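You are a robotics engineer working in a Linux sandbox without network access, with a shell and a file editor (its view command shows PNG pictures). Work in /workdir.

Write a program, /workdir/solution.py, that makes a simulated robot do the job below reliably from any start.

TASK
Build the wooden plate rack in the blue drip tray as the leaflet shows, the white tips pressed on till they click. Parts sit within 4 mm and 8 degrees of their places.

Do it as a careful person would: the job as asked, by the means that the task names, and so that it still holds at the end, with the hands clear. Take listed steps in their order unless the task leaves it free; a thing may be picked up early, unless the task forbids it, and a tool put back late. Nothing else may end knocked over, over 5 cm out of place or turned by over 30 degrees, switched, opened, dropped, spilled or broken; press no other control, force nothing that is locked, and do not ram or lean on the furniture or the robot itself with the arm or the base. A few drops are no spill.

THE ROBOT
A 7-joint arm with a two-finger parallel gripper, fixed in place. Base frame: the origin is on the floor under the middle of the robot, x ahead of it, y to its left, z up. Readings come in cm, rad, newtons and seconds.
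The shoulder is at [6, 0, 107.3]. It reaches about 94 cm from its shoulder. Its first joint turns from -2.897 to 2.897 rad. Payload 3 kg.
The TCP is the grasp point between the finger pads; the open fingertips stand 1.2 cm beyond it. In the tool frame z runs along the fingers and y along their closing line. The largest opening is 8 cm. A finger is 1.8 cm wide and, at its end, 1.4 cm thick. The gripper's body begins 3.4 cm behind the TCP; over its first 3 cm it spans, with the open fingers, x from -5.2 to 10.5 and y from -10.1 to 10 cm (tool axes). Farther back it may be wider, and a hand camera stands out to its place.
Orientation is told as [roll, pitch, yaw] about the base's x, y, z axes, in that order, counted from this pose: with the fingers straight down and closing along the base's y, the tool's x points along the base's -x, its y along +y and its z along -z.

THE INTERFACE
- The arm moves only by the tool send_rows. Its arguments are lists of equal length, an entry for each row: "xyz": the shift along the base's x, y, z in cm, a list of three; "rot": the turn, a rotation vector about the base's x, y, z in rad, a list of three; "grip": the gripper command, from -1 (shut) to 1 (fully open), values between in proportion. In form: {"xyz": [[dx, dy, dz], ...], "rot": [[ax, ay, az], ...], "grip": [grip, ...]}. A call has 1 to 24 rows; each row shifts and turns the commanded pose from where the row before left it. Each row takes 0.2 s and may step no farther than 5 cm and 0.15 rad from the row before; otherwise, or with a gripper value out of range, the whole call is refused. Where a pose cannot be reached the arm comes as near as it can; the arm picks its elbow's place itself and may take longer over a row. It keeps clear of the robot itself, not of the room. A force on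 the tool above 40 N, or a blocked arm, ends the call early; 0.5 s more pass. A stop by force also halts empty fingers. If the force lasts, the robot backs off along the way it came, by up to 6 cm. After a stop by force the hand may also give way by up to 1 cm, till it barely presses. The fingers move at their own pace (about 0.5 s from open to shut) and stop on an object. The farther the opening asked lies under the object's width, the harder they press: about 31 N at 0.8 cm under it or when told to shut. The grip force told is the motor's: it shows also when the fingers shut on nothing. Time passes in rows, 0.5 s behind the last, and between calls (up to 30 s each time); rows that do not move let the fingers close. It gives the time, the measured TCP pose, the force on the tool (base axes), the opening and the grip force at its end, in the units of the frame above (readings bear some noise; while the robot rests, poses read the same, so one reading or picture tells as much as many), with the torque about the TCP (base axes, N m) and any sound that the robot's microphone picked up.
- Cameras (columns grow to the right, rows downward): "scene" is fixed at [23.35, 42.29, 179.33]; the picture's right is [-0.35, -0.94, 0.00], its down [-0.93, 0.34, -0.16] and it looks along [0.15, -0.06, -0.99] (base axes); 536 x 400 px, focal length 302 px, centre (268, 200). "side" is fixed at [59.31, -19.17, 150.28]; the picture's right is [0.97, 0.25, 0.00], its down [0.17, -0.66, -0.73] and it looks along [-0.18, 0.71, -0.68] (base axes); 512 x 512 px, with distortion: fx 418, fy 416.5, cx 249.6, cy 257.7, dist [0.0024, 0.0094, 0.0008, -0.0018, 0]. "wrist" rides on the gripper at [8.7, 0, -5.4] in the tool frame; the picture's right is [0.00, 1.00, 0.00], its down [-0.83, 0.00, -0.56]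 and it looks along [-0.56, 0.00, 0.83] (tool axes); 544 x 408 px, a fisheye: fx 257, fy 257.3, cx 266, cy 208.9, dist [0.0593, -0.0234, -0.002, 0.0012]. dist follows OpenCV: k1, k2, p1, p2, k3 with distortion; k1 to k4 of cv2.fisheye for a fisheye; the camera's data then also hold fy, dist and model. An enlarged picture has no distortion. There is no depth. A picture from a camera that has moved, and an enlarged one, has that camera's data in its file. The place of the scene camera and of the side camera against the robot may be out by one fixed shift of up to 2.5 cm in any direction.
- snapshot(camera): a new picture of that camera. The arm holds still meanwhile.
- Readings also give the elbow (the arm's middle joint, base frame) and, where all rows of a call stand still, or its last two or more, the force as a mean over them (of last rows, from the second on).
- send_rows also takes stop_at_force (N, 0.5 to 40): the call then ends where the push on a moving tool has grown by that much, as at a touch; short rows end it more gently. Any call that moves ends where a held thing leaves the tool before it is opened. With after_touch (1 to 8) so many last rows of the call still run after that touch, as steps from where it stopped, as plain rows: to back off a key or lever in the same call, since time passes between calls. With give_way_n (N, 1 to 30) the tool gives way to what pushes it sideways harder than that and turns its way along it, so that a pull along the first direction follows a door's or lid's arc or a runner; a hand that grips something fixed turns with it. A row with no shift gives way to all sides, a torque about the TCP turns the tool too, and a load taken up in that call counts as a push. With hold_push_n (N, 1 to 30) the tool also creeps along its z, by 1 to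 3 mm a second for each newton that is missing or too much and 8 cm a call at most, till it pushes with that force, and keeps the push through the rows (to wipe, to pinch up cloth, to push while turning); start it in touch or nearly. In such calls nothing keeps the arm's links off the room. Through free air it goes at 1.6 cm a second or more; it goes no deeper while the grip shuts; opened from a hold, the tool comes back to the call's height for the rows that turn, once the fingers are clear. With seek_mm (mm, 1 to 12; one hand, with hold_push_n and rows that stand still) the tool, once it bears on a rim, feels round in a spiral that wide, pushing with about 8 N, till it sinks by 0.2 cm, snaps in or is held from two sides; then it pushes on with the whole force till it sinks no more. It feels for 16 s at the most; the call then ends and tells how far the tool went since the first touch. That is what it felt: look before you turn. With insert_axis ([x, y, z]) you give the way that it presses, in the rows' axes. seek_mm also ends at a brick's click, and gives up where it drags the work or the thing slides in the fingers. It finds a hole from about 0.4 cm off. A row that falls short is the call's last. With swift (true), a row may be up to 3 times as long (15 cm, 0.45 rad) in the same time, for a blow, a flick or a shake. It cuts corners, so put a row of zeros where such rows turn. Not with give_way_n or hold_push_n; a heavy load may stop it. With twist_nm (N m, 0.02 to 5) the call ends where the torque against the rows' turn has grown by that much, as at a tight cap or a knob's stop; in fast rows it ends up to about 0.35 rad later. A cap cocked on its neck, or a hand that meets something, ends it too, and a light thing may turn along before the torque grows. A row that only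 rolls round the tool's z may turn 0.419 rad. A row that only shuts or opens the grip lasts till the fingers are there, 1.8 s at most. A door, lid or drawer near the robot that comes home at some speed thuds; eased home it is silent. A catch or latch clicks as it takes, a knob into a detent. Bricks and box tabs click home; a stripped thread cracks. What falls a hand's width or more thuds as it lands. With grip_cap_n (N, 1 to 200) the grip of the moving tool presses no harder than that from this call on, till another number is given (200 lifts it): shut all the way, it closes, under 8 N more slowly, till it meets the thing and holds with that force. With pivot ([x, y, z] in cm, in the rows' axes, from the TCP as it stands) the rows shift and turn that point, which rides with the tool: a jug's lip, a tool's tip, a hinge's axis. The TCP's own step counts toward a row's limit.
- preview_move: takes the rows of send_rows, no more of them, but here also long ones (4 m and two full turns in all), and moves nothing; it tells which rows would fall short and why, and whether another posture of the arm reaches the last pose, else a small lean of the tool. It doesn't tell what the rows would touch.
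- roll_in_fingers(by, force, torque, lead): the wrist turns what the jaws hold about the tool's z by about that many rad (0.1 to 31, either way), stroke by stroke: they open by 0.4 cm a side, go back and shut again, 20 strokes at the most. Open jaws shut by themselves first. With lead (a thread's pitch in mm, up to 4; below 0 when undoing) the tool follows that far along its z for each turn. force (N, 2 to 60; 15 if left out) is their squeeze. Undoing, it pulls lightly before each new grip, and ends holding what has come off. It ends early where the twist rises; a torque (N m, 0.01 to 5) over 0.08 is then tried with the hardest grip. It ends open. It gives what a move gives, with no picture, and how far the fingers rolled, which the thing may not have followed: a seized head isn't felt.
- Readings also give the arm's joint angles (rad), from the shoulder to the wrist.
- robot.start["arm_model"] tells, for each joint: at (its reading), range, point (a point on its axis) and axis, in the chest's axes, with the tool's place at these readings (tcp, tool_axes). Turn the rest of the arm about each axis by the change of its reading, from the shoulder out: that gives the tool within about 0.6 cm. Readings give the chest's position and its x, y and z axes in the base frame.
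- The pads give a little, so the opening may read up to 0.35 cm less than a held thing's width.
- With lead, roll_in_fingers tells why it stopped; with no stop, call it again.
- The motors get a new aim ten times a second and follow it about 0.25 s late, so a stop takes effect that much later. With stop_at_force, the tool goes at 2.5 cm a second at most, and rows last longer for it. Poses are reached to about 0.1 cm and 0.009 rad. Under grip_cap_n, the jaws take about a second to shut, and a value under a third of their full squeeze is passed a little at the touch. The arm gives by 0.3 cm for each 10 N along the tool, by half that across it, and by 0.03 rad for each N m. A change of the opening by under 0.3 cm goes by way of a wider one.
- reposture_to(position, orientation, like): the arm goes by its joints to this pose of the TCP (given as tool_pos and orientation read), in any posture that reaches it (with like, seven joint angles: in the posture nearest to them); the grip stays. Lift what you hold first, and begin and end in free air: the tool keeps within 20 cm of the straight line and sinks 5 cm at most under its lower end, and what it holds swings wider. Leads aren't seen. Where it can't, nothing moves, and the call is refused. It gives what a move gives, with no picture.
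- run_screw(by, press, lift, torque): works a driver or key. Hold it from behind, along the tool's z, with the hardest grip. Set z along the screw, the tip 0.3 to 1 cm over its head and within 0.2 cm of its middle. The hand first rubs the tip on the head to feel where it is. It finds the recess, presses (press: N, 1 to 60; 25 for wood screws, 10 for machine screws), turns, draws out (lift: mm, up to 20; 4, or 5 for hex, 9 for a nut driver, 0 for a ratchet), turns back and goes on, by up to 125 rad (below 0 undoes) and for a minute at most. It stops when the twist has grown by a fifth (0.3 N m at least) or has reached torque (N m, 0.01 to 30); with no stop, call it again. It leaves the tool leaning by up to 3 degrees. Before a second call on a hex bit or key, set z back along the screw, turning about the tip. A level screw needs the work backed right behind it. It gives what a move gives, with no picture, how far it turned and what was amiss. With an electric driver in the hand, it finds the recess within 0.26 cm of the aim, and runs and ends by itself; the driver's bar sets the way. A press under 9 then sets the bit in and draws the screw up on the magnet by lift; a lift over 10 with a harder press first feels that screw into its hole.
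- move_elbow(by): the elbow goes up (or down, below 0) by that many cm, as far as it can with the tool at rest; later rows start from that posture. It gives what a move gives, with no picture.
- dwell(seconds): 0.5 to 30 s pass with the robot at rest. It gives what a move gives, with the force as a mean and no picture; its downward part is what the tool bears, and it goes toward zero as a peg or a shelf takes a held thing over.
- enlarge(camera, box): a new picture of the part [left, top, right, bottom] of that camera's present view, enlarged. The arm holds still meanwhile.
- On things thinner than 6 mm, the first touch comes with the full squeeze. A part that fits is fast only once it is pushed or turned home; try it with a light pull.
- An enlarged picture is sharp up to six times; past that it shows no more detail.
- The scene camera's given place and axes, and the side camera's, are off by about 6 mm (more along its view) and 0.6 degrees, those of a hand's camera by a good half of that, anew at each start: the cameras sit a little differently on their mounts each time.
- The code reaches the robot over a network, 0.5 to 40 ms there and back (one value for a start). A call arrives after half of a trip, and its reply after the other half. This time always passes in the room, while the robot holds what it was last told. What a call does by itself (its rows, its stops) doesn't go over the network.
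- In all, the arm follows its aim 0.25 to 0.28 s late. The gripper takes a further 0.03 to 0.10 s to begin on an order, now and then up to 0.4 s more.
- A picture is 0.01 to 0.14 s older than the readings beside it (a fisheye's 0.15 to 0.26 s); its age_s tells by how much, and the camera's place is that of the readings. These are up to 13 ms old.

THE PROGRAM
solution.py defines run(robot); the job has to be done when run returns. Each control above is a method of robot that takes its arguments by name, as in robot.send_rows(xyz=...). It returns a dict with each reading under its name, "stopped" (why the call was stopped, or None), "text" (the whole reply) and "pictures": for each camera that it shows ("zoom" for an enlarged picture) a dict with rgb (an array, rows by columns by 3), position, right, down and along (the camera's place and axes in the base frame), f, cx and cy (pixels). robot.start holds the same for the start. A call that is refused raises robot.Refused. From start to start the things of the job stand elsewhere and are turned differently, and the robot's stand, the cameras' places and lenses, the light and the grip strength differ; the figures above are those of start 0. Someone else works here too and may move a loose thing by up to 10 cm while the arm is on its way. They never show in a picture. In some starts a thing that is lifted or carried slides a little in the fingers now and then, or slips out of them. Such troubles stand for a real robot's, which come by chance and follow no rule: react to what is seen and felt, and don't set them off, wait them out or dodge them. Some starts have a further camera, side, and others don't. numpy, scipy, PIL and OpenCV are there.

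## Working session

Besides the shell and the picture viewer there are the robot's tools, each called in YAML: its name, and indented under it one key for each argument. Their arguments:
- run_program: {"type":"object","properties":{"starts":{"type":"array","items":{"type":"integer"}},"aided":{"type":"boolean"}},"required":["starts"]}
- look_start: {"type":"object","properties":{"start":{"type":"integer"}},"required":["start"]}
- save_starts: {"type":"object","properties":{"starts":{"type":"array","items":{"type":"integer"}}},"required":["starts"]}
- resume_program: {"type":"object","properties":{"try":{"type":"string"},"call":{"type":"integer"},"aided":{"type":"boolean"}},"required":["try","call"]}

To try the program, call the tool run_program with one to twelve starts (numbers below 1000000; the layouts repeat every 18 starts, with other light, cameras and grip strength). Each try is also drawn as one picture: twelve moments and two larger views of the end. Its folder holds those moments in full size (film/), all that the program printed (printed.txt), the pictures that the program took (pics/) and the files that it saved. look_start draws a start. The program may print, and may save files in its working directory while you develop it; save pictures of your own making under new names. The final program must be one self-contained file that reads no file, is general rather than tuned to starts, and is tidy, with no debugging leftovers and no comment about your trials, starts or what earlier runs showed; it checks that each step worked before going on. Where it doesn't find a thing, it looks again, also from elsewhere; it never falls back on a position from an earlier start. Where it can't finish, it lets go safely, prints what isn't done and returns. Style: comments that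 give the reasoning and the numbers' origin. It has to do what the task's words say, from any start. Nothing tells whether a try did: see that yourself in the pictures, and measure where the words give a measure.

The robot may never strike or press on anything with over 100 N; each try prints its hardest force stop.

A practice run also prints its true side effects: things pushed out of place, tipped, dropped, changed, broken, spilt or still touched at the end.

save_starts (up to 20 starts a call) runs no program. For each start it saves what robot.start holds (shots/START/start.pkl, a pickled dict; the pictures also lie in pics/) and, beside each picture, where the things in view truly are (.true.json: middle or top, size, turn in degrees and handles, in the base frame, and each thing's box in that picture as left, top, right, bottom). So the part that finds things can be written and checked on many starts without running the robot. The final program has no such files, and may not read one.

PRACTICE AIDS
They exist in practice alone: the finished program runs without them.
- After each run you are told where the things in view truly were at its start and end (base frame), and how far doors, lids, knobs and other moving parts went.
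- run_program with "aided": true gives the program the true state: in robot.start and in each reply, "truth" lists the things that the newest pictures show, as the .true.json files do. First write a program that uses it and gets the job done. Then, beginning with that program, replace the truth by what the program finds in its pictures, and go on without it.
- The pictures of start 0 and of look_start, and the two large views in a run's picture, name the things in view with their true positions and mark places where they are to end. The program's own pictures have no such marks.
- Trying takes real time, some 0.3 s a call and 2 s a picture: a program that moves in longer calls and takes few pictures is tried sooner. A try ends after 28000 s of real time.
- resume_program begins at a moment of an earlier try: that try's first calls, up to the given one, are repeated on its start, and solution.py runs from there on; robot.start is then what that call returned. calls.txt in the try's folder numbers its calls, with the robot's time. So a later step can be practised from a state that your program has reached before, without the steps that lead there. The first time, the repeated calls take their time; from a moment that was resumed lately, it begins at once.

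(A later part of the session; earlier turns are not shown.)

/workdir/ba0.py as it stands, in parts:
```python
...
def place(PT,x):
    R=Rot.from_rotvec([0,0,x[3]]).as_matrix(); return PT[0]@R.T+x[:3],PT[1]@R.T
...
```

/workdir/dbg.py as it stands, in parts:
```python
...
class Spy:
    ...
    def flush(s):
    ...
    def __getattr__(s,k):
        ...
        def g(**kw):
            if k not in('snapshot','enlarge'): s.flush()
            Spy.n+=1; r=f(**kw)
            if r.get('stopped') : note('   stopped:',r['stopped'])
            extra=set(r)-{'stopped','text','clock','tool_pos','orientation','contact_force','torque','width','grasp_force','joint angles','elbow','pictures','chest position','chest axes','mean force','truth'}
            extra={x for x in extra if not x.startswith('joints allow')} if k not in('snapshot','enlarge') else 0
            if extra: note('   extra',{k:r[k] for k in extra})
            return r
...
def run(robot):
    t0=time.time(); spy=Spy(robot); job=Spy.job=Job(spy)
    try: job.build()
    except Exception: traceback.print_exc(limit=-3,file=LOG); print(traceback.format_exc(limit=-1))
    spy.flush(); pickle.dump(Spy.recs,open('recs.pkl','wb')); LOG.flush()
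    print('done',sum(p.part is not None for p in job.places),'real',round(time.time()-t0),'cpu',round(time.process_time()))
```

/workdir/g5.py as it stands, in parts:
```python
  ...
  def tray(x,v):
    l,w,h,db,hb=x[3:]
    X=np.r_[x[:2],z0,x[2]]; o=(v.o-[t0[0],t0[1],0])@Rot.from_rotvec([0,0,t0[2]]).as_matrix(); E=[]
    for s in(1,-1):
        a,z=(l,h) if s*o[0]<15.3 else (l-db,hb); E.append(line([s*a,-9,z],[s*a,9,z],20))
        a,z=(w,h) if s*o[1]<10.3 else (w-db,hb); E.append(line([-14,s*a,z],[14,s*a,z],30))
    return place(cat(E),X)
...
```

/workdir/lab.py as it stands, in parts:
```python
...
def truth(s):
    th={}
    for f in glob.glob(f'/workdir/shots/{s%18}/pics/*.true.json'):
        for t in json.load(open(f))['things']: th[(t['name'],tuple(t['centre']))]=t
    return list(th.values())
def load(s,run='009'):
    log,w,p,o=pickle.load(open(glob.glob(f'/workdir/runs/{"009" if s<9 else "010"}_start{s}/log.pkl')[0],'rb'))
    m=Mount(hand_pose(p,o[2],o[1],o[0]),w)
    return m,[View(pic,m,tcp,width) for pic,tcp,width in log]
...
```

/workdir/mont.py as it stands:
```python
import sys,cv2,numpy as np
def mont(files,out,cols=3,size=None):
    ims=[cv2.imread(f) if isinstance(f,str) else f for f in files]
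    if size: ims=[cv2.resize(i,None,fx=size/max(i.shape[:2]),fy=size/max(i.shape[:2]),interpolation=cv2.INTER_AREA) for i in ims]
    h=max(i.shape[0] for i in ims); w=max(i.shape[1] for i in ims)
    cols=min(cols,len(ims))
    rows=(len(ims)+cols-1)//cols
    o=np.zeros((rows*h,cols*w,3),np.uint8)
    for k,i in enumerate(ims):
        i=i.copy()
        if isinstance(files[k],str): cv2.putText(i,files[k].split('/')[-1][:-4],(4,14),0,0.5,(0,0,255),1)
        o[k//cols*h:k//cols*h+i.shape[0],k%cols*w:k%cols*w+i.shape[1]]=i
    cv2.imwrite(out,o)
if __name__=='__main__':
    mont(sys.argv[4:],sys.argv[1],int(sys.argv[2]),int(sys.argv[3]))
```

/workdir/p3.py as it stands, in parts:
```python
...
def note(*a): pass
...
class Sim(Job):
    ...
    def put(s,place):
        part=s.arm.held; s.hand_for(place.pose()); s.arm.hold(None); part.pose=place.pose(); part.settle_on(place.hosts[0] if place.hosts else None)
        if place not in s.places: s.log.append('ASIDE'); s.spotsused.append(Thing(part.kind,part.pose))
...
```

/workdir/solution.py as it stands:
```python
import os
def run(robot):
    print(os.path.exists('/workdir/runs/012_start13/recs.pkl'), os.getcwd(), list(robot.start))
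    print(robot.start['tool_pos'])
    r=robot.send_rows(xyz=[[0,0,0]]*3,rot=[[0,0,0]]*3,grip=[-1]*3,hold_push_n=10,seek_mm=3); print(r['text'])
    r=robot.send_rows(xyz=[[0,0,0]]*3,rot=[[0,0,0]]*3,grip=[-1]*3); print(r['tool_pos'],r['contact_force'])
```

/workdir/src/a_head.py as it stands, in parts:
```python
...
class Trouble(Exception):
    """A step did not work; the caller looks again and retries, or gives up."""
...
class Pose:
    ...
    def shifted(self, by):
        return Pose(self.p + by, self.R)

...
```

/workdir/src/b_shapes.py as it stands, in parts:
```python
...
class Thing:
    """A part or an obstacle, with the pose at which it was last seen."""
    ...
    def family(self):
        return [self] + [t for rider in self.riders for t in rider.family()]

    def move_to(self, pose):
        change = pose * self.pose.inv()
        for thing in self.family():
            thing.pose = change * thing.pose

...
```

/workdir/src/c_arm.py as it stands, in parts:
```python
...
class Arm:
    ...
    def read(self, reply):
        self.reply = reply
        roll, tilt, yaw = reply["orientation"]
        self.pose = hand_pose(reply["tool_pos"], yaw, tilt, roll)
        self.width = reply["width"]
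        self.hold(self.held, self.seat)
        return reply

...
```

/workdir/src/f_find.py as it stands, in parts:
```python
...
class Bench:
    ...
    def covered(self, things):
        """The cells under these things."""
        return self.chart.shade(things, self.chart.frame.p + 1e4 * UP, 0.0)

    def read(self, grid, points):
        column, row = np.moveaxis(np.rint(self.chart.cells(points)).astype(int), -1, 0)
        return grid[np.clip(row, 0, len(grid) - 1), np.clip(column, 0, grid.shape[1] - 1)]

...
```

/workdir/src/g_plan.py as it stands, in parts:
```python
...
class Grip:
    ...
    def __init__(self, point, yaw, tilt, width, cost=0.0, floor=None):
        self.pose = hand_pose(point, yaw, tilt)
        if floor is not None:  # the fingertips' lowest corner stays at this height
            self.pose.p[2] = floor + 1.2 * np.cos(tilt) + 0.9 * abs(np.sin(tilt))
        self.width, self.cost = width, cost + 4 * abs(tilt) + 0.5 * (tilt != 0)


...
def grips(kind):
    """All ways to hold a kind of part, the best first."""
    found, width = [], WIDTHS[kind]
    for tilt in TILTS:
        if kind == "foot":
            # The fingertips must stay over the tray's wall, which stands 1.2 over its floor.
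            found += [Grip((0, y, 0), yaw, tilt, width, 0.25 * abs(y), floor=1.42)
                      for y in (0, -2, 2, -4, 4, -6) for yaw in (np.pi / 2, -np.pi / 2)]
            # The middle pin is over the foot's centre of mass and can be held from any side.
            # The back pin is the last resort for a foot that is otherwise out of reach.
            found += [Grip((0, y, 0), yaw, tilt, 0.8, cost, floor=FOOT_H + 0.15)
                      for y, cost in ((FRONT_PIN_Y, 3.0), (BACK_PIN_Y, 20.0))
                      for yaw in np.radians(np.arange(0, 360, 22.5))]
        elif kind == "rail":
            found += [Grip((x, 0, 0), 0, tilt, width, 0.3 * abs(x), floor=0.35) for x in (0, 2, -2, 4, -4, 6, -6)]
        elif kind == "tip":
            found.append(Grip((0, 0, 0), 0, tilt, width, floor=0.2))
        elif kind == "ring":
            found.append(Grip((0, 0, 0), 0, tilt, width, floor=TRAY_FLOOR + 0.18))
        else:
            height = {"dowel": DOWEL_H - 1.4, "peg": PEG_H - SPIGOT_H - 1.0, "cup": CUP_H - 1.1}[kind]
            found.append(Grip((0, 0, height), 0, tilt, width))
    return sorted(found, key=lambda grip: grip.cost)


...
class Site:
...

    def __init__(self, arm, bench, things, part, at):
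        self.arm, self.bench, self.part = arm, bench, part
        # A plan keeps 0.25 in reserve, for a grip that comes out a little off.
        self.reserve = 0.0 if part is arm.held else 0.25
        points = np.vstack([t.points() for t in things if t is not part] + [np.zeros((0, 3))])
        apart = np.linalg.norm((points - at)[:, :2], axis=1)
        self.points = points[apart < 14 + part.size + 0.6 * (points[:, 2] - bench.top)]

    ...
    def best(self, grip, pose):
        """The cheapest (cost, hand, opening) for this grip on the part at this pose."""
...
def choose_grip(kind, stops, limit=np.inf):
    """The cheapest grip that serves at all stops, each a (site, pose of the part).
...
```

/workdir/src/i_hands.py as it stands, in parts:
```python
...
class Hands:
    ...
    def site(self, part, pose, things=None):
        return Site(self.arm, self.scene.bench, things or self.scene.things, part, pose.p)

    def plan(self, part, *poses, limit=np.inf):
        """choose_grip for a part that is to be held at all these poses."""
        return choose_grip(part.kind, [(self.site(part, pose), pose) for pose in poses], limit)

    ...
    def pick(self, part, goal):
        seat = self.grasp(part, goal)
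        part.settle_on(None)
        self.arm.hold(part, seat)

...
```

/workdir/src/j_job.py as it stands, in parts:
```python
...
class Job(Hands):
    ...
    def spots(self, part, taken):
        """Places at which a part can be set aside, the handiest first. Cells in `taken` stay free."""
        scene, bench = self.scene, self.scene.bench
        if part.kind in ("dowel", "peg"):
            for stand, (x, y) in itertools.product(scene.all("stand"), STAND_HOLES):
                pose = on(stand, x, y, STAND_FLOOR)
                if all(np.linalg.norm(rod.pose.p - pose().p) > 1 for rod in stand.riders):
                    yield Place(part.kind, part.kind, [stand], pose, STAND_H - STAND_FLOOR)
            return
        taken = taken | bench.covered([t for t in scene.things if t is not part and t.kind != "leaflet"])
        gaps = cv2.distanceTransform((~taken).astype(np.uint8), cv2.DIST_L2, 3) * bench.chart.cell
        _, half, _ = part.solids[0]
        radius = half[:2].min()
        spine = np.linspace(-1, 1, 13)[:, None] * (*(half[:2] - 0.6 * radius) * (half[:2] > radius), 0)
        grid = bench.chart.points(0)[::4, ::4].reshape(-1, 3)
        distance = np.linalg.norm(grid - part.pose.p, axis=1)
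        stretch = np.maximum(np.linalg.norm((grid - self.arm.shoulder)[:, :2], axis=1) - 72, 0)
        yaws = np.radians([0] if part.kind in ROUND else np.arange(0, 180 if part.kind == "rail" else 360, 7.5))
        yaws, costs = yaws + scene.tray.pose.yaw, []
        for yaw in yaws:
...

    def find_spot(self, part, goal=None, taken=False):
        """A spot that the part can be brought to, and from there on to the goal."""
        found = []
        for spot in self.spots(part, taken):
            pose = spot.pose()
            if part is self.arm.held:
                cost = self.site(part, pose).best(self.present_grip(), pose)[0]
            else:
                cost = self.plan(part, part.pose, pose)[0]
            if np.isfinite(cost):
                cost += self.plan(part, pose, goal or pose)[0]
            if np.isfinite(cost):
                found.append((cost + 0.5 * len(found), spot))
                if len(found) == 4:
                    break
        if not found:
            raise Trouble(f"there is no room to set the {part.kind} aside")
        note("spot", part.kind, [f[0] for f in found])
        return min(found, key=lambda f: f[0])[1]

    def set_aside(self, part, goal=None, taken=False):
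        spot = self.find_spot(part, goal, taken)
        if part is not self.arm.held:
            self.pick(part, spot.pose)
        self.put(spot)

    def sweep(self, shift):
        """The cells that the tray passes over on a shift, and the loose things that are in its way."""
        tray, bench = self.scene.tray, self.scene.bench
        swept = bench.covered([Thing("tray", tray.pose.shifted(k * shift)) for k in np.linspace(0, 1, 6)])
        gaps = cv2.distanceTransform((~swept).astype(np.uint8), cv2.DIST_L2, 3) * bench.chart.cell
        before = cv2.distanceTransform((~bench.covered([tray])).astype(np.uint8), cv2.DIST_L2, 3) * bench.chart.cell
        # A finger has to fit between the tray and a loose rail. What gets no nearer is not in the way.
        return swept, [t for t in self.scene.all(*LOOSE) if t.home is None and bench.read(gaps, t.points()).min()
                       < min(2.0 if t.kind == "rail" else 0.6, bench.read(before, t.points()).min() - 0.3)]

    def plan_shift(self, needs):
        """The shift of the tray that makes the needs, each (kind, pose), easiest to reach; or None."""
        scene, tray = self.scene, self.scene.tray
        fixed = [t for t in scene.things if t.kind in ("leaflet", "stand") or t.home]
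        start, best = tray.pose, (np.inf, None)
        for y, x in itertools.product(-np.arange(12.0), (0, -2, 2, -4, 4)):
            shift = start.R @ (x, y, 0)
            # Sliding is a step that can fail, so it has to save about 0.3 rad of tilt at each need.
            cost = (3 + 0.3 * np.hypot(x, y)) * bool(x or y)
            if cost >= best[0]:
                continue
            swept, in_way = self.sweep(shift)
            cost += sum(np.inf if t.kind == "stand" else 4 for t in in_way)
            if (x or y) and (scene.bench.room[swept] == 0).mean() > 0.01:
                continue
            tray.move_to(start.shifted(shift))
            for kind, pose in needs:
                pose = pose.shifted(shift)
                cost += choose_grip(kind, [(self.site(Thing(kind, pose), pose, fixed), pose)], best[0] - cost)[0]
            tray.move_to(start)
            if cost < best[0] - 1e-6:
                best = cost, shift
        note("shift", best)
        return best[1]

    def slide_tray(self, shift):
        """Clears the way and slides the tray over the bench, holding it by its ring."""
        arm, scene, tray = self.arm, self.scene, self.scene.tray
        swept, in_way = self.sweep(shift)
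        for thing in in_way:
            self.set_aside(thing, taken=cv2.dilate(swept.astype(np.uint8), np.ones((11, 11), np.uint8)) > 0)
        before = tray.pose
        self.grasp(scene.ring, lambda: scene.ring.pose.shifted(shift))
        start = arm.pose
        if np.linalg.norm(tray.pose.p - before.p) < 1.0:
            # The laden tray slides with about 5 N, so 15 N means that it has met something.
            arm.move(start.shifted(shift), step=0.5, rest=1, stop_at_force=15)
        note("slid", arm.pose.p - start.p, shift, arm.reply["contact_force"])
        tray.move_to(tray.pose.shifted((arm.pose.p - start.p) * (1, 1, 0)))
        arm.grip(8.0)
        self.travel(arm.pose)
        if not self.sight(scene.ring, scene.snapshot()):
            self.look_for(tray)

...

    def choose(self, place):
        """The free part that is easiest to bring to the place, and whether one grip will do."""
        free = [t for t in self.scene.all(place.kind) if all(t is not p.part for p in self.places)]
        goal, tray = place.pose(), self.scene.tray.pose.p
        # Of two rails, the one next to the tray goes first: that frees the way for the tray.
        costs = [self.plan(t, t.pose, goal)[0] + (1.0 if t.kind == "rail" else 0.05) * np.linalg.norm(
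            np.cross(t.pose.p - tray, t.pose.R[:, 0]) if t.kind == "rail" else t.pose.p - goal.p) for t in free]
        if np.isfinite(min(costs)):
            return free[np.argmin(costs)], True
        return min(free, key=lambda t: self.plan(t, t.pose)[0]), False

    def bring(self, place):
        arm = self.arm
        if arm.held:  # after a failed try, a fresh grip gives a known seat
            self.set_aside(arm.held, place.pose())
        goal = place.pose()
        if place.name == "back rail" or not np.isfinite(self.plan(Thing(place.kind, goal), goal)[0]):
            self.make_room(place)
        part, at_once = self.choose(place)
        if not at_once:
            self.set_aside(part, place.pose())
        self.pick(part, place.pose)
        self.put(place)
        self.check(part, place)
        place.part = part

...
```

```bash
cd /workdir; cat > ed.py <<'E'
def sub(p,a,b):
    p='/workdir/src/'+p if not p.startswith('/') else p
    s=open(p).read(); assert s.count(a)==1,(p,s.count(a),a); open(p,'w').write(s.replace(a,b))
E
python3 - <<'E'
from ed import sub
sub('g_plan.py','''    def __init__(self, arm, bench, things, part, at):''','''    def __init__(self, arm, bench, things, part, pose):''')
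sub('g_plan.py','''        points = np.vstack([t.points() for t in things if t is not part] + [np.zeros((0, 3))])
        apart = np.linalg.norm((points - at)[:, :2], axis=1)
''','''        # The ring takes the tray along, and all that stands in it.
        along, change = part.home.family() if part.kind == "ring" else [], pose * part.pose.inv()
        points = np.vstack([change(t.points()) if t in along else t.points() for t in things if t is not part])
        apart = np.linalg.norm((points - pose.p)[:, :2], axis=1)
''')
sub('i_hands.py','part, pose.p)\n\n    def plan','part, pose)\n\n    def plan')
sub('j_job.py','''            if cost >= best[0]:
                continue
            swept, in_way = self.sweep(shift)
            cost += sum(np.inf if t.kind == "stand" else 4 for t in in_way)
            if (x or y) and (scene.bench.room[swept] == 0).mean() > 0.01:
                continue
            tray.move_to(start.shifted(shift))
            for kind, pose in needs:
                pose = pose.shifted(shift)
                cost += choose_grip(kind, [(self.site(Thing(kind, pose), pose, fixed), pose)], best[0] - cost)[0]
            tray.move_to(start)
            if cost < best[0] - 1e-6:
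''','''            if cost >= best[0]:
                continue
            swept, in_way = self.sweep(shift)
            if shift.any() and ((scene.bench.room[swept] == 0).mean() > 0.01 or any(t.kind == "stand" for t in in_way)):
                continue
            cost += 4 * len(in_way)
            tray.move_to(start.shifted(shift))
            for kind, pose in needs:
                pose = pose.shifted(shift)
                cost += choose_grip(kind, [(self.site(Thing(kind, pose), pose, fixed), pose)])[0]
            tray.move_to(start)
            if cost < best[0]:
''')
sub('j_job.py','if t.kind in ("leaflet", "stand") or t.home]','if t.kind in ("tray", "leaflet", "stand") or t.home]')
E
export OMP_NUM_THREADS=1; python3 p3.py 0 4 6 16 > /tmp/a.txt 2>&1 & python3 p3.py 8 10 11 12; wait; cat /tmp/a.txt; python3 mont.py pics/a.png 3 464 /tmp/pl{4,6,8,10,11,12}.png
```

```text
8 64 f4/-0.25 f7/-0.38 r2 SLIDE[ 4. -6.] r3/-0.12 r1 d1/-0.12 d1/-0.12 d1 d1 d1 SLIDE[-2.  4.] r3/-0.12 d0 d1 d1 d2/-0.25 FAIL there is no room to set the dowel aside
10 46 f6/-0.38 ASIDE f5 f8/0.75 r0 SLIDE[ 2. -6.] r3 r0 d0 d0 d0 d0 d0 SLIDE[-1.  3.] r3/-0.12 d0 d0 d0 d1 d3/-0.12 p1 p0 t1 t1 c1
11 44 f3 f2 r0 SLIDE[-0. -6.] r3/-0.12 r0 d0 d0 d0 d0 d0 SLIDE[0. 3.] r3/-0.12 d0 d0 d0 d1 d3/0.38 p0 p2/-0.25 t1 t1 c2/-0.38
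12 33 f2 f26/-0.38 r1 SLIDE[-0. -5.] r3/-0.12 r0 d0 d0 d0 d0 d0 SLIDE[0. 2.] r3/-0.12 d0 d0 d0 d0 d0 p0 p1 t1 t1 c4/-0.50
0 63 f1 f3 r2 SLIDE[ 2. -4.] r3/-0.12 r1 d1 d1 d0 d0 d0 SLIDE[-1.  1.] r3/-0.12 d0 d0 d0 d0 d0 p0 p0 t1 t3/-0.25 c4/-0.50
4 44 f3 f6/-0.38 r2 SLIDE[ 0. -8.] r0 ASIDE r3/-0.12 r0 d0 d0 d0 d0 d0 SLIDE[-0.  5.] r3/-0.12 d0 d0 d0 d1 d1 p0 p2/-0.25 t1 t1 c6/-0.62
6 71 f4/-0.25 f25/0.25 ASIDE f5/0.25 SLIDE[ 4. -2.] r3 r2 SLIDE[  2. -10.] r0 ASIDE r3/-0.12 r1 d0 d0 d0 d0 d0 SLIDE[-5.  9.] r3/-0.12 d2/-0.25 d1/-0.12 d1 d1 d1 p0 p0 t1 t3/0.25 c3/-0.38
16 33 f2 f3 r2 SLIDE[ 0. -5.] r3/-0.12 r0 d0 d0 d0 d0 d0 SLIDE[-0.  2.] r3/-0.12 d0 d0 d1 d0 d0 p0 p0 t1 t2/-0.25 c2/-0.38
```

View /workdir/pics/a.png

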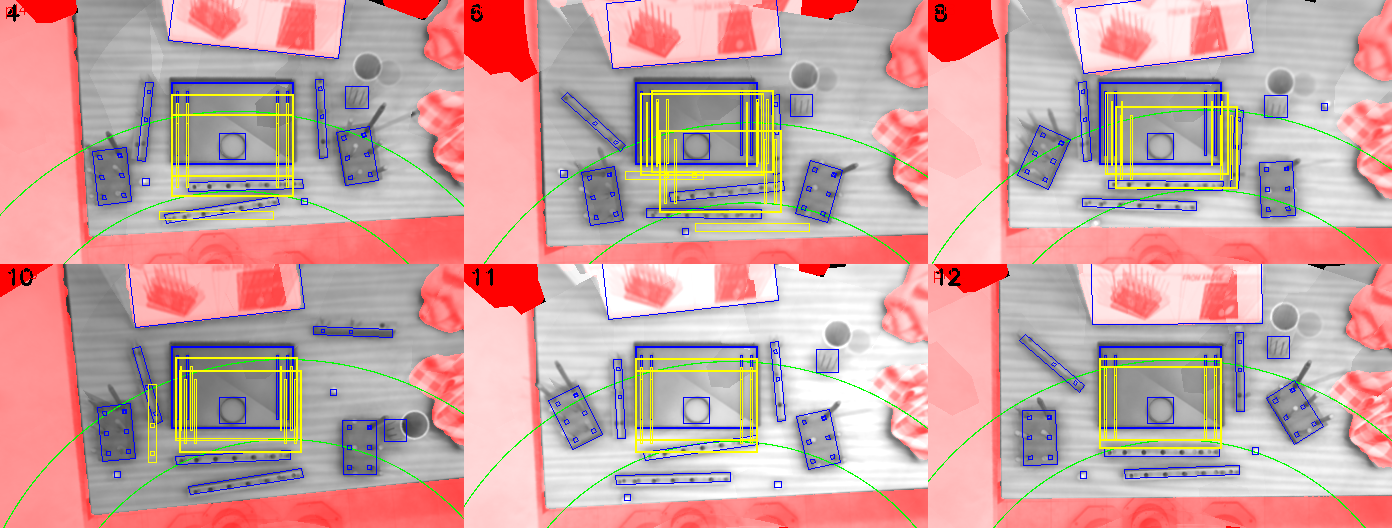

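```bash
cd /workdir; python3 - <<'E'
from ed import sub
sub('g_plan.py','width, floor=TRAY_FLOOR + 0.18))','width, 10 * abs(tilt), floor=TRAY_FLOOR + 0.18))')
sub('j_job.py','''                if all(np.linalg.norm(rod.pose.p - pose().p) > 1 for rod in stand.riders):
''','''                if all(np.linalg.norm(rod.pose.p - pose().p) > 1 for rod in stand.riders) and not bench.read(taken, pose().p):
''')
sub('j_job.py','''    def find_spot(self, part, goal=None, taken=False):
        """A spot that the part can be brought to, and from there on to the goal."""
        found = []
        for spot in self.spots(part, taken):''','''    def find_spot(self, part, goal, taken):
        """A spot that the part can be brought to, and from there on to the goal."""
        found = []
        for spot in self.spots(part, self.scene.bench.covered([]) if taken is None else taken):''')
sub('j_job.py','''    def set_aside(self, part, goal=None, taken=False):
        spot = self.find_spot(part, goal, taken)
        if part is not self.arm.held:
            self.pick(part, spot.pose)
        self.put(spot)
''','''    def set_aside(self, part, goal=None, taken=None):
        spot = self.find_spot(part, goal, taken)
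        if part is not self.arm.held:
            self.pick(part, spot.pose)
        self.put(spot)

    def free_up(self, part):
        """Sets aside the neighbour that keeps the hand from the part."""
        scene = self.scene
        movable = [t for t in scene.all(*PUSH) if t is not part and not self.is_built_in(t)]
        for other in sorted(movable, key=lambda t: np.linalg.norm(t.pose.p - part.pose.p))[:4]:
            site = self.site(part, part.pose, [t for t in scene.things if t is not other])
            if choose_grip(part.kind, [(site, part.pose)])[1] and self.plan(other, other.pose)[1]:
                return self.set_aside(other, taken=scene.bench.gaps(scene.bench.covered([part])) < 7)
        raise Trouble(f"there is no way to take the {part.kind}")
''')
sub('j_job.py','''        gaps = cv2.distanceTransform((~taken).astype(np.uint8), cv2.DIST_L2, 3) * bench.chart.cell
''','''        gaps = bench.gaps(taken)
''')
sub('j_job.py','''        gaps = cv2.distanceTransform((~swept).astype(np.uint8), cv2.DIST_L2, 3) * bench.chart.cell
        before = cv2.distanceTransform((~bench.covered([tray])).astype(np.uint8), cv2.DIST_L2, 3) * bench.chart.cell
''','''        gaps, before = bench.gaps(swept), bench.gaps(bench.covered([tray]))
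''')
sub('j_job.py','taken=cv2.dilate(swept.astype(np.uint8), np.ones((11, 11), np.uint8)) > 0)','taken=scene.bench.gaps(swept) < 1.3)')
sub('f_find.py','''    def read(self, grid, points):''','''    def gaps(self, cells):
        """How far each cell is from the nearest of these."""
        return cv2.distanceTransform((~cells).astype(np.uint8), cv2.DIST_L2, 3) * self.chart.cell

    def read(self, grid, points):''')
sub('j_job.py','''    def choose(self, place):''','''    def is_built_in(self, part):
        return any(part is place.part for place in self.places)

    def choose(self, place):''')
sub('j_job.py','if all(t is not p.part for p in self.places)]','if not self.is_built_in(t)]')
sub('j_job.py','''        if not at_once:
            self.set_aside(part, place.pose())
''','''        if not at_once and not self.plan(part, part.pose)[1]:
            self.free_up(part)
            part, at_once = self.choose(place)
        if not at_once:
            self.set_aside(part, place.pose())
''')
s=open('dbg.py').read()
s=s.replace('''            if r.get('stopped') : note('   stopped:',r['stopped'])''','''            if r.get('stopped') and 'as much as was asked' not in r['stopped']: note('   stopped:',r['stopped'],r['width'],r['tool_pos'])
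            if r.get('truth') is not None and k in('snapshot','enlarge'): Spy.truth[Spy.n]=r['truth']''')
s=s.replace("x.startswith('joints allow')","x.startswith(('joints allow','stopped in row'))").replace('recs=[]','recs=[]; truth={}')
s=s.replace("spy.flush(); pickle.dump(","spy.flush(); pickle.dump(Spy.truth,open('truth.pkl','wb')); pickle.dump(")
open('dbg.py','w').write(s)
E
export OMP_NUM_THREADS=1; python3 p3.py 8; cat src/*.py dbg.py > solution.py
```

```text
Traceback (most recent call last):
  File "/workdir/p3.py", line 28, in <module>
    try: J.build()
         ~~~~~~~^^
  File "<string>", line 1711, in build
  File "<string>", line 1688, in install
  File "/workdir/p3.py", line 23, in attempt
    def attempt(s,step,*a): return step(*a)
                                   ~~~~^^^^
  File "<string>", line 1651, in bring
  File "<string>", line 1640, in choose
ValueError: min() iterable argument is empty
```

run_program:
  starts: [13,15,4]
  aided: true

```text
start 13: the program ran to its end; ended at 626 s after 340 calls; force stops 0; side effects: none; picture: runs/014_start13/film.png
truly, at the start (base frame, cm): blue drip tray middle [53.5, 46.0, 74.8], turned -45.0 degrees; rack foot middle [39.1, 62.7, 76.0], turned -43.0 degrees; rack rail middle [26.4, 43.1, 75.0], turned 137.0 degrees; pale dowel middle [19.8, 57.6, 78.8], turned -38.0 degrees; pale dowel middle [23.7, 54.5, 78.8], turned -38.0 degrees; pale dowel middle [22.9, 61.6, 78.8], turned -38.0 degrees; pale dowel middle [26.8, 58.4, 78.8], turned -38.0 degrees; pale dowel middle [26.0, 65.5, 78.8], turned -38.0 degrees; dark peg middle [30.0, 62.4, 80.5], turned -38.0 degrees; rack foot middle [70.3, 32.9, 76.0], turned -35.0 degrees; rack rail middle [40.1, 39.0, 75.0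], turned -45.0 degrees; pale dowel middle [70.0, 22.2, 78.8], turned -39.0 degrees; pale dowel middle [73.9, 19.1, 78.8], turned -39.0 degrees; pale dowel middle [73.2, 26.1, 78.8], turned -39.0 degrees; pale dowel middle [77.1, 22.9, 78.8], turned -39.0 degrees; pale dowel middle [76.4, 30.0, 78.8], turned -39.0 degrees
truly, at the end (base frame, cm): blue drip tray middle [53.5, 46.0, 74.8], turned -45.0 degrees; rack foot middle [44.7, 54.9, 76.4], turned -44.0 degrees; rack rail middle [58.8, 51.5, 77.8], turned -45.0 degrees; pale dowel middle [47.6, 52.8, 81.3], turned -75.0 degrees; pale dowel middle [55.6, 54.7, 81.3], turned -45.0 degrees; pale dowel middle [50.8, 49.6, 81.3], turned -105.0 degrees; pale dowel middle [60.3, 40.2, 81.3], turned 120.0 degrees; pale dowel middle [52.4, 57.9, 81.3], turned -134.0 degrees; dark peg middle [40.1, 50.3, 80.8], turned -45.0 degrees; rack foot middle [62.4, 37.3, 76.4], turned -45.0 degrees; rack rail middle [54.0, 46.5, 77.8], turned -45.0 degrees; pale dowel middle [65.2, 45.2, 81.3], turned -30.0 degrees; pale dowel middle [54.0, 46.4, 81.3], turned -45.0 degrees; pale dowel middle [58.8, 51.5, 81.3], turned -165.0 degrees; pale dowel middle [57.2, 43.3, 81.3], turned 135.0 degrees; pale dowel middle [62.0, 48.3, 81.3], turned -135.0 degrees
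Trouble: the hand touched something on its way to the rail.
done 19 real 1008 cpu 73

start 15: the program ran to its end; ended at 648 s after 366 calls; force stops 0; side effects: none; picture: runs/014_start15/film.png
truly, at the start (base frame, cm): blue drip tray middle [44.8, 52.2, 74.8], turned -48.0 degrees; rack foot middle [22.6, 60.1, 76.0], turned -38.0 degrees; rack rail middle [36.3, 28.3, 75.0], turned -43.0 degrees; pale dowel middle [11.1, 67.2, 78.8], turned -54.0 degrees; pale dowel middle [14.0, 63.1, 78.8], turned -54.0 degrees; pale dowel middle [15.1, 70.1, 78.8], turned -54.0 degrees; pale dowel middle [18.1, 66.1, 78.8], turned -54.0 degrees; pale dowel middle [19.2, 73.1, 78.8], turned -54.0 degrees; dark peg middle [22.1, 69.0, 80.5], turned -54.0 degrees; rack foot middle [58.2, 37.5, 76.0], turned -40.0 degrees; rack rail middle [32.3, 39.9, 75.0], turned -41.0 degrees; pale dowel middle [55.7, 26.6, 78.8], turned -61.0 degrees; pale dowel middle [58.2, 22.2, 78.8], turned -61.0 degrees; pale dowel middle [60.1, 29.0, 78.8], turned -61.0 degrees; pale dowel middle [62.5, 24.6, 78.8], turned -61.0 degrees; pale dowel middle [64.5, 31.4, 78.8], turned -61.0 degrees
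truly, at the end (base frame, cm): blue drip tray middle [44.9, 52.2, 74.8], turned -48.0 degrees; rack foot middle [36.3, 61.3, 76.4], turned -47.0 degrees; rack rail middle [50.2, 57.2, 77.8], turned 132.0 degrees; pale dowel middle [42.0, 55.8, 81.3], turned -48.0 degrees; pale dowel middle [47.2, 60.5, 81.3], turned -63.0 degrees; pale dowel middle [51.0, 45.8, 81.3], turned -108.0 degrees; pale dowel middle [38.9, 59.1, 81.3], turned 177.0 degrees; pale dowel middle [44.2, 63.8, 81.3], turned -78.0 degrees; dark peg middle [31.6, 56.9, 80.8], turned -63.0 degrees; rack foot middle [53.1, 42.9, 76.4], turned -48.0 degrees; rack rail middle [45.0, 52.5, 77.8], turned -48.0 degrees; pale dowel middle [56.3, 50.5, 81.3], turned -17.0 degrees; pale dowel middle [45.0, 52.4, 81.3], turned -18.0 degrees; pale dowel middle [50.2, 57.2, 81.3], turned -108.0 degrees; pale dowel middle [48.0, 49.1, 81.3], turned 177.0 degrees; pale dowel middle [53.3, 53.8, 81.3], turned -78.0 degrees
done 19 real 1061 cpu 71

start 4: the program ran to its end; ended at 555 s after 275 calls; force stops 0; side effects: none; picture: runs/014_start4/film.png
truly, at the start (base frame, cm): blue drip tray middle [62.8, 52.0, 74.8], turned -48.0 degrees; rack foot middle [48.8, 68.5, 76.0], turned -55.0 degrees; rack rail middle [45.0, 39.7, 75.0], turned -39.0 degrees; pale dowel middle [27.6, 63.7, 78.8], turned -42.0 degrees; pale dowel middle [31.3, 60.3, 78.8], turned -42.0 degrees; pale dowel middle [31.0, 67.4, 78.8], turned -42.0 degrees; pale dowel middle [34.7, 64.0, 78.8], turned -42.0 degrees; pale dowel middle [34.4, 71.1, 78.8], turned -42.0 degrees; dark peg middle [38.1, 67.7, 80.5], turned -42.0 degrees; rack foot middle [78.6, 36.0, 76.0], turned -46.0 degrees; rack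 rail middle [53.4, 39.3, 75.0], turned -47.0 degrees; pale dowel middle [72.4, 20.9, 78.8], turned -39.0 degrees; pale dowel middle [76.3, 17.7, 78.8], turned -39.0 degrees; pale dowel middle [75.5, 24.8, 78.8], turned -39.0 degrees; pale dowel middle [79.4, 21.6, 78.8], turned -39.0 degrees; pale dowel middle [78.7, 28.7, 78.8], turned -39.0 degrees
truly, at the end (base frame, cm): blue drip tray middle [60.2, 49.8, 74.8], turned -48.0 degrees; rack foot middle [51.7, 59.0, 76.4], turned -48.0 degrees; rack rail middle [65.7, 54.7, 77.8], turned 132.0 degrees; pale dowel middle [62.6, 58.0, 81.3], turned -49.0 degrees; pale dowel middle [65.6, 54.7, 81.3], turned -108.0 degrees; pale dowel middle [31.2, 67.4, 78.8], turned -43.0 degrees; pale dowel middle [34.8, 64.0, 78.8], turned -43.0 degrees; pale dowel middle [59.6, 61.3, 81.3], turned -78.0 degrees; dark peg middle [38.2, 67.7, 80.5], turned -43.0 degrees; rack foot middle [68.5, 40.5, 76.4], turned -48.0 degrees; rack rail middle [60.5, 50.0, 77.8], turned 132.0 degrees; pale dowel middle [71.7, 48.0, 81.3], turned -33.0 degrees; pale dowel middle [68.7, 51.3, 81.3], turned -48.0 degrees; pale dowel middle [75.6, 24.8, 78.8], turned -39.0 degrees; pale dowel middle [79.4, 21.7, 78.8], turned -39.0 degrees; pale dowel middle [78.7, 28.7, 78.8], turned -39.0 degrees
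Trouble: the dowel does not stay in sight.
Trouble: the dowel does not stay in sight.
Trouble: the dowel does not stay in sight.
Trouble: the dowel does not stay in sight.
Traceback (most recent call last):
  File "solution.py", line 1311, in reach_for
    raise Trouble(f"the {part.kind} does not stay in sight")
<run_path>.Trouble: the dowel does not stay in sight

done 9 real 819 cpu 83
```

View /workdir/runs/014_start13/film.png

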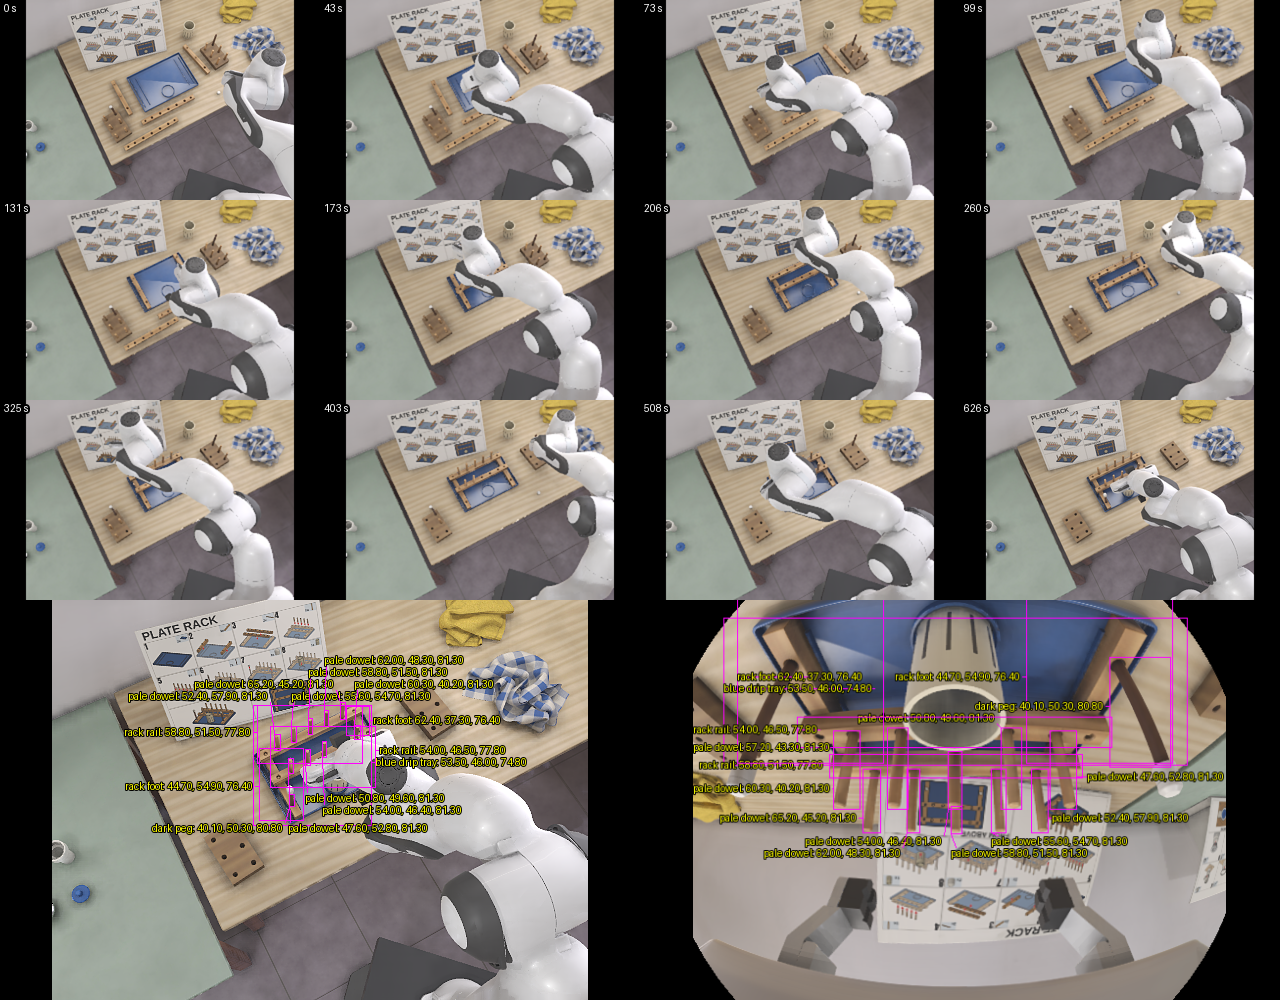

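```bash
cd /workdir; grep -A200 'left peg' runs/014_start13/notes.txt | cut -c1-230; grep -B8 -A8 TROUBLE runs/014_start13/notes.txt | cut -c1-200
```

```text
259 ===== left peg 491.60
261 sight peg 0.65 118.00
261 pick peg [0.000 0.000 9.90] [0.000 0.000 0.000] 2.80 14.07 -0.05
267 grip 0.91 35.10 (0.30 -0.30 0.50) [0.016 0.096 -0.046]
269 seat peg ((0.74 [-0.008 -0.015 0.011] 0.00) (0.68 [-0.009 -0.015 0.013] 0.00) (0.62 [0.025 -0.016 0.090] 0.02)) 118.00
269 host foot (0.69 133.00) [0.075 -0.13 -0.000] [0.000 0.000 0.002]
271 seat peg ((0.84 [0.068 0.036 -0.015] 0.00) (0.79 [-0.11 0.030 0.30] -0.01) (0.71 [-0.099 0.029 0.27] -0.01)) 111.00
271 host foot (0.89 102.00) [-0.029 0.002 0.000] [0.000 0.000 0.000]
272 mouth [0.020 0.032 0.007] [-0.005 0.004 0.000] (0.40 0.60 -0.40)
273 down [0.12 0.20 -0.077] (0.10 0.00 2.30) [0.008 -0.006 0.001]
276 after (0.66 120.00) [-0.028 -0.017 -0.11] [-0.001 0.004 0.000]
276 ===== right peg 519.10
278 sight peg 0.62 116.00
278 pick peg [0.000 0.000 9.90] [0.000 -0.12 0.000] 2.80 4.12 0.01
282 grip 0.92 34.60 (-0.10 0.70 -0.60) [0.063 0.027 0.058]
284 seat peg ((0.74 [-0.048 0.039 0.047] -0.00) (0.68 [-0.17 0.041 0.32] -0.01) (0.62 [-0.22 0.045 0.40] 0.00)) 111.00
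284 host foot (0.56 123.00) [0.15 0.061 0.000] [0.000 0.000 -0.001]
286 seat peg ((0.88 [0.039 -0.005 -0.031] 0.00) (0.83 [-0.022 -0.003 0.095] -0.00) (0.77 [-0.091 -0.000 0.22] -0.01)) 117.00
286 host foot (0.86 108.00) [-0.075 0.045 -0.000] [0.000 0.000 -0.001]
289 mouth [0.000 0.005 0.024] [0.002 -0.001 0.000] (-0.20 -0.30 -0.10)
290 down [0.12 0.12 -0.094] (-0.80 -0.90 1.40) [0.002 -0.004 -0.000]
293 after (0.69 116.00) [0.009 0.043 -0.12] [-0.003 -0.001 0.000]
293 ===== left tip 548.00
295 sight tip 0.57 69.00
295 pick tip [0.000 0.000 1.40] [0.000 0.000 0.000] 3.40 8.23 -0.13
299 grip 1.51 35.00 (0.00 0.80 -0.30) [0.059 -0.032 -0.015]
301 seat tip ((0.62 [0.032 0.009 -0.016] 0.00) (0.56 [0.040 0.010 -0.023] 0.00) (0.63 [0.22 0.014 -0.10] 0.03)) 47.00
301 host peg (0.61 120.00) [0.007 0.028 -0.000] [0.002 -0.003 -0.000]
303 seat tip ((0.80 [-0.008 0.015 -0.005] -0.00) (0.45 [0.043 0.017 0.47] 0.00) (0.67 [0.002 0.010 -0.021] -0.01)) 44.00
303 host peg (0.81 76.00) [0.013 -0.001 -0.000] [-0.004 -0.002 0.000]
304 mouth [-0.011 -0.022 0.046] [-0.005 0.001 -0.000] (-0.10 -0.50 0.30)
305    extra {'heard': 'snap'}
305 down [0.21 0.35 -0.25] (1.80 1.20 22.60) [0.015 -0.008 0.000]
308 after (0.64 66.00) [-0.001 -0.093 -0.013] [-0.000 -0.001 -0.000]
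308 ===== right tip 573.40
310 sight tip 0.47 69.00
310 pick tip [0.000 0.000 1.40] [0.000 0.000 0.000] 3.40 26.55 -0.07
315 grip 1.43 35.40 (-0.10 -0.10 -0.20) [-0.041 -0.032 0.005]
317 seat tip ((0.73 [0.042 0.014 -0.017] 0.00) (0.64 [0.048 0.013 -0.023] 0.00) (0.64 [0.17 0.013 -0.10] 0.00)) 43.00
317 host peg (0.67 120.00) [0.012 0.002 0.000] [0.004 -0.000 -0.000]
319 seat tip ((0.69 [0.059 0.015 -0.043] 0.00) (0.63 [0.076 0.014 -0.053] 0.00) (0.63 [0.16 0.016 -0.088] 0.03)) 44.00
319 host peg (0.84 96.00) [-0.046 0.016 -0.000] [-0.001 0.000 0.000]
320 mouth [-0.031 -0.050 0.012] [-0.005 -0.000 -0.000] (1.00 0.20 0.00)
321    extra {'heard': 'snap'}
321 down [0.31 0.15 -0.21] (0.50 -0.80 21.30) [0.007 -0.013 0.002]
324 after (0.66 66.00) [0.083 -0.082 -0.066] [0.000 0.001 -0.000]
324 ===== cup 600.00
326 sight cup 0.44 194.00
326 pick cup [0.000 0.000 7.90] [0.000 -0.62 0.000] 7.40 1.85 0.05
331 grip 5.46 34.70 (-0.10 1.00 -0.50) [-0.017 -0.040 -0.031]
333 seat cup ((0.65 [-0.13 -0.018 0.29] -0.02) (0.58 [0.029 0.006 0.25] -0.00) (0.56 [-0.17 -0.024 0.31] -0.02)) 80.00
333 host tray (0.56 127.00) [-0.029 -0.057 0.000] [0.000 0.000 -0.001]
335 seat cup ((0.84 [-0.046 0.076 0.020] -0.00) (0.79 [-0.049 0.076 0.021] -0.00) (0.78 [-0.026 0.075 0.021] 0.01)) 80.00
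335 host tray (0.72 88.00) [0.020 -0.003 0.000] [0.000 0.000 0.000]
336 mouth [0.023 0.035 0.028] [0.000 -0.002 0.002] (-0.10 -0.20 -1.20)
337 down [0.053 0.043 -0.14] (-0.20 0.60 0.40) [0.002 -0.000 0.003]
340 after (0.82 180.00) [-0.031 -0.075 -0.21] [0.002 0.006 -0.000]
 48 seat foot ((0.78 [0.015 0.003 0.002] 0.01) (0.72 [0.015 0.003 0.002] 0.01) (0.66 [0.027 0.003 0.001] 0.01)) 210.00
 48 host tray (0.69 128.00) [0.014 0.012 0.000] [0.000 0.000 0.001]
 49 mouth [0.041 -0.040 -0.029] [0.000 -0.003 0.001] (-0.20 0.10 -0.50)
 50 down [-0.047 0.021 0.009] (-0.60 -0.20 0.10) [0.000 -0.003 -0.000]
 53 after (0.74 253.00) [-0.010 -0.004 0.036] [0.001 -0.010 -0.001]
 53 ===== front rail 110.10
 56 sight rail 0.78 278.00
 56 pick rail [0.000 0.000 1.55] [0.000 0.000 0.000] 4.00 27.60 1.50
 58 TROUBLE the hand touched something on its way to the rail
 61 sight rail 0.82 190.00
 64 sight rail 0.77 277.00
 64 pick rail [0.000 0.000 1.55] [0.000 0.000 0.000] 4.00 28.33 -1.47
 69 grip 2.15 34.70 (0.30 0.00 -0.60) [-0.030 -0.055 0.065]
 71 seat rail ((0.82 [0.037 0.030 -0.018] -0.00) (0.76 [0.037 0.030 -0.018] -0.00) (0.70 [0.037 0.031 -0.019] -0.00)) 150.00
 71 host foot (0.72 143.00) [0.017 -0.002 -0.000] [-0.000 -0.000 -0.004]
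 71 host foot (0.69 107.00) [-0.002 -0.085 -0.000] [0.000 0.000 -0.003]
 73 seat rail ((0.83 [0.002 0.003 -0.003] 0.00) (0.77 [0.002 0.003 -0.003] 0.00) (0.71 [0.002 0.003 -0.003] 0.00)) 150.00
```

```bash
cd /workdir; sed -n 54,60p runs/014_start13/calls.txt | cut -c1-300; grep -n -E 'shift|slid|spot|TROUBLE|=====|stopped|extra|followed' runs/014_start4/notes.txt | cut -c1-200; tail -32 runs/014_start4/notes.txt | head -24 | cut -c1-200; python3 -c "
import pickle; T=pickle.load(open('runs/014_start13/truth.pkl','rb')); n=max(T); print(n,len(T[n]),type(T[n])); print([ (t['name'],t['centre']) for t in (T[n] if isinstance(T[n],list) else T[n]['things'])][-8:])"
```

```text
54 115.9 s send_rows
55 116.8 s send_rows
56 116.8 s snapshot
57 119.2 s send_rows
58 120.5 s send_rows
59 122.9 s send_rows
60 124.5 s send_rows
1: 20 ===== left foot 53.10
12: 38 ===== right foot 82.30
23: 54 ===== front rail 108.10
36: 73 ===== back rail 140.30
37: 73 shift (9.78 [-6.01 -5.28 0.000])
38: 73 spot rail (0.87 1.33 1.92 2.29)
49: 99 slid [-5.89 -5.04 0.050] [-6.01 -5.28 0.000] (4.70 4.10 -1.00)
63:120 ===== dowel 1 of the back rail 233.70
74:136 ===== dowel 2 of the back rail 264.00
85:154 ===== dowel 3 of the back rail 295.20
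97:175 ===== dowel 4 of the back rail 332.30
109:194 ===== dowel 5 of the back rail 368.60
123:221 slid [3.30 2.90 -0.100] [3.63 3.17 0.000] (-6.30 -6.20 1.40)
125:224 ===== dowel 1 of the front rail 418.80
132:236 TROUBLE the dowel does not stay in sight
139:249 TROUBLE the dowel does not stay in sight
146:262 TROUBLE the dowel does not stay in sight
153:275 TROUBLE the dowel does not stay in sight
236 sight dowel 0.74 62.00
236 TROUBLE the dowel does not stay in sight
239 sight dowel 0.49 62.00
241 sight dowel 0.76 62.00
243 sight dowel 0.48 62.00
245 sight dowel 0.76 62.00
247 sight dowel 0.45 62.00
249 sight dowel 0.78 62.00
249 TROUBLE the dowel does not stay in sight
252 sight dowel 0.42 62.00
254 sight dowel 0.75 62.00
256 sight dowel 0.49 62.00
258 sight dowel 0.78 62.00
260 sight dowel 0.48 62.00
262 sight dowel 0.71 62.00
262 TROUBLE the dowel does not stay in sight
265 sight dowel 0.47 62.00
267 sight dowel 0.67 62.00
269 sight dowel 0.44 62.00
271 sight dowel 0.73 62.00
273 sight dowel 0.50 62.00
275 sight dowel 0.79 62.00
275 TROUBLE the dowel does not stay in sight
Traceback (most recent call last):
340 16 <class 'list'>
[('dark peg', [40.1, 50.3, 80.8]), ('rack foot', [62.4, 37.3, 76.4]), ('rack rail', [54.0, 46.5, 77.8]), ('pale dowel', [65.2, 45.2, 81.3]), ('pale dowel', [54.0, 46.4, 81.3]), ('pale dowel', [58.8, 51.5, 81.3]), ('pale dowel', [57.2, 43.3, 81.3]), ('pale dowel', [62.0, 48.3, 81.3])]
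```

```bash
cd /workdir; for r in 13 15 4; do grep -E ' down |stopped|extra' runs/014_start$r/notes.txt | cut -c1-100 | awk '{printf "%s | ", $0} END {print ""}' | sed 's/down //g; s/\[[^]]*\] |/|/g' ; done; grep ' seat ' runs/014_start15/notes.txt | python3 -c "
import sys,re
for l in sys.stdin:
    s=[float(x) for x in re.findall(r'\(([-0-9.]+) \[',l)]
    if s.index(max(s)): print(l,end='')"
```

```text
 33 [0.048 -0.023 0.018] (-1.50 -0.70 3.10) |  50 [-0.047 0.021 0.009] (-0.60 -0.20 0.10) |  75 [0.010 0.035 -0.019] (-0.20 -1.30 1.30) |  93 [-0.074 0.017 -0.003] (-0.60 -0.50 1.40) | 108 [0.21 0.11 0.040] (-1.00 -0.50 2.40) | 124 [0.062 0.008 1.43] (0.40 -0.10 -0.50) | 126 [0.042 0.098 0.057] (-2.30 -2.90 15.60) | 142 [0.019 0.10 0.031] (-1.80 -1.20 17.20) | 157 [0.026 0.21 0.059] (-1.40 -0.70 1.90) | 173 [0.050 0.13 0.060] (-2.20 -4.20 14.00) | 189 [0.11 0.095 0.049] (-0.70 -1.00 1.20) | 204 [0.065 0.100 0.060] (0.40 0.40 1.60) | 221 [0.13 0.075 0.047] (-2.20 -3.40 15.90) | 238 [0.11 0.055 0.051] (0.80 0.40 2.10) | 256 [0.070 0.099 0.071] (1.00 0.00 1.20) | 273 [0.12 0.20 -0.077] (0.10 0.00 2.30) | 290 [0.12 0.12 -0.094] (-0.80 -0.90 1.40) | 305    extra {'heard': 'snap'} | 305 [0.21 0.35 -0.25] (1.80 1.20 22.60) | 321    extra {'heard': 'snap'} | 321 [0.31 0.15 -0.21] (0.50 -0.80 21.30) | 337 [0.053 0.043 -0.14] (-0.20 0.60 0.40) | 
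 35 [-0.008 -0.029 -0.039] (-0.10 0.20 1.00) |  51 [-0.011 -0.060 0.017] (-1.00 0.00 1.30) |  69 [-0.023 0.098 0.003] (-0.50 -1.80 1.70) |  88 [-0.007 0.13 1.26] (-0.50 -0.90 1.50) |  90 [0.063 0.020 -0.026] (0.80 -0.70 0.90) | 109 [0.041 0.085 1.40] (0.30 -0.40 0.80) | 111 [0.081 0.13 0.046] (-0.40 -1.20 2.00) | 127 [0.039 0.21 0.041] (-3.70 -2.40 16.50) | 143 [0.097 0.13 0.012] (-2.50 -2.00 16.40) | 160 [0.050 0.083 0.084] (-0.10 -0.20 1.70) | 178 [0.064 0.12 0.029] (-0.50 -2.20 13.50) | 196 [0.12 0.16 0.068] (-0.40 -0.80 2.30) | 215 [0.049 0.084 1.39] (-0.20 0.40 0.10) | 217 [-0.011 0.074 0.029] (-0.40 -0.60 1.50) | 236 [-0.016 0.22 1.50] (-0.20 -0.20 0.70) | 238 [0.074 0.12 0.050] (-0.80 -0.60 2.50) | 257 [0.068 0.33 0.043] (-0.30 0.60 2.80) | 274 [0.030 0.089 1.50] (0.10 0.10 1.40) | 276 [0.090 0.13 0.044] (-0.10 -0.50 2.70) | 294 [0.091 0.076 -0.45] (0.10 -1.10 13.50) | 310 [0.078 0.17 -0.12] (-1.90 -1.50 13.00) | 327    extra {'heard': 'snap'} | 327 [0.18 0.17 -0.23] (0.20 0.70 21.40) | 345 [0.051 0.010 -1.41] (0.50 0.50 0.10) | 363 [-0.027 0.12 -0.17] (-1.00 0.00 0.80) | 
 35 [0.007 -0.10 0.046] (-0.80 0.70 0.40) |  51 [-0.019 0.018 0.005] (-0.40 -1.30 0.40) |  70 [0.11 0.040 -0.004] (-2.70 -0.50 9.60) |  89 [0.083 -0.11 0.003] (-0.90 0.20 0.10) | 117 [0.15 -0.032 0.011] (-0.50 0.80 2.20) | 133 [0.19 0.12 0.035] (-2.50 -1.70 16.40) | 151 [0.055 0.10 0.040] (-1.90 -0.90 13.80) | 170 [0.17 0.086 1.43] (-0.10 -1.00 0.30) | 172 [0.044 0.19 0.026] (-2.40 -2.40 16.60) | 189 [0.063 0.078 1.47] (-0.90 0.00 -0.10) | 191 [0.14 0.15 -0.007] (-3.10 -1.20 15.00) | 209 [0.15 0.14 0.056] (-1.10 -1.30 17.80) | 
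 84 seat rail ((0.44 [0.069 0.011 0.083] 0.01) (0.76 [0.045 0.012 0.36] 0.00) (0.57 [0.023 0.005 0.28] -0.02)) 146.00
288 seat peg ((0.68 [-0.072 -0.049 0.025] -0.00) (0.73 [-0.21 -0.051 0.30] -0.01) (0.69 [-0.27 -0.050 0.40] 0.00)) 108.00
340 seat tip ((0.54 [0.015 0.012 -0.057] 0.00) (0.51 [0.059 0.012 -0.086] 0.00) (0.63 [0.29 -0.002 -0.22] 0.01)) 46.00
358 seat cup ((0.49 [-0.078 0.005 0.041] -0.01) (0.53 [-0.063 0.001 0.20] -0.00) (0.46 [-0.087 0.005 0.23] -0.00)) 182.00
```

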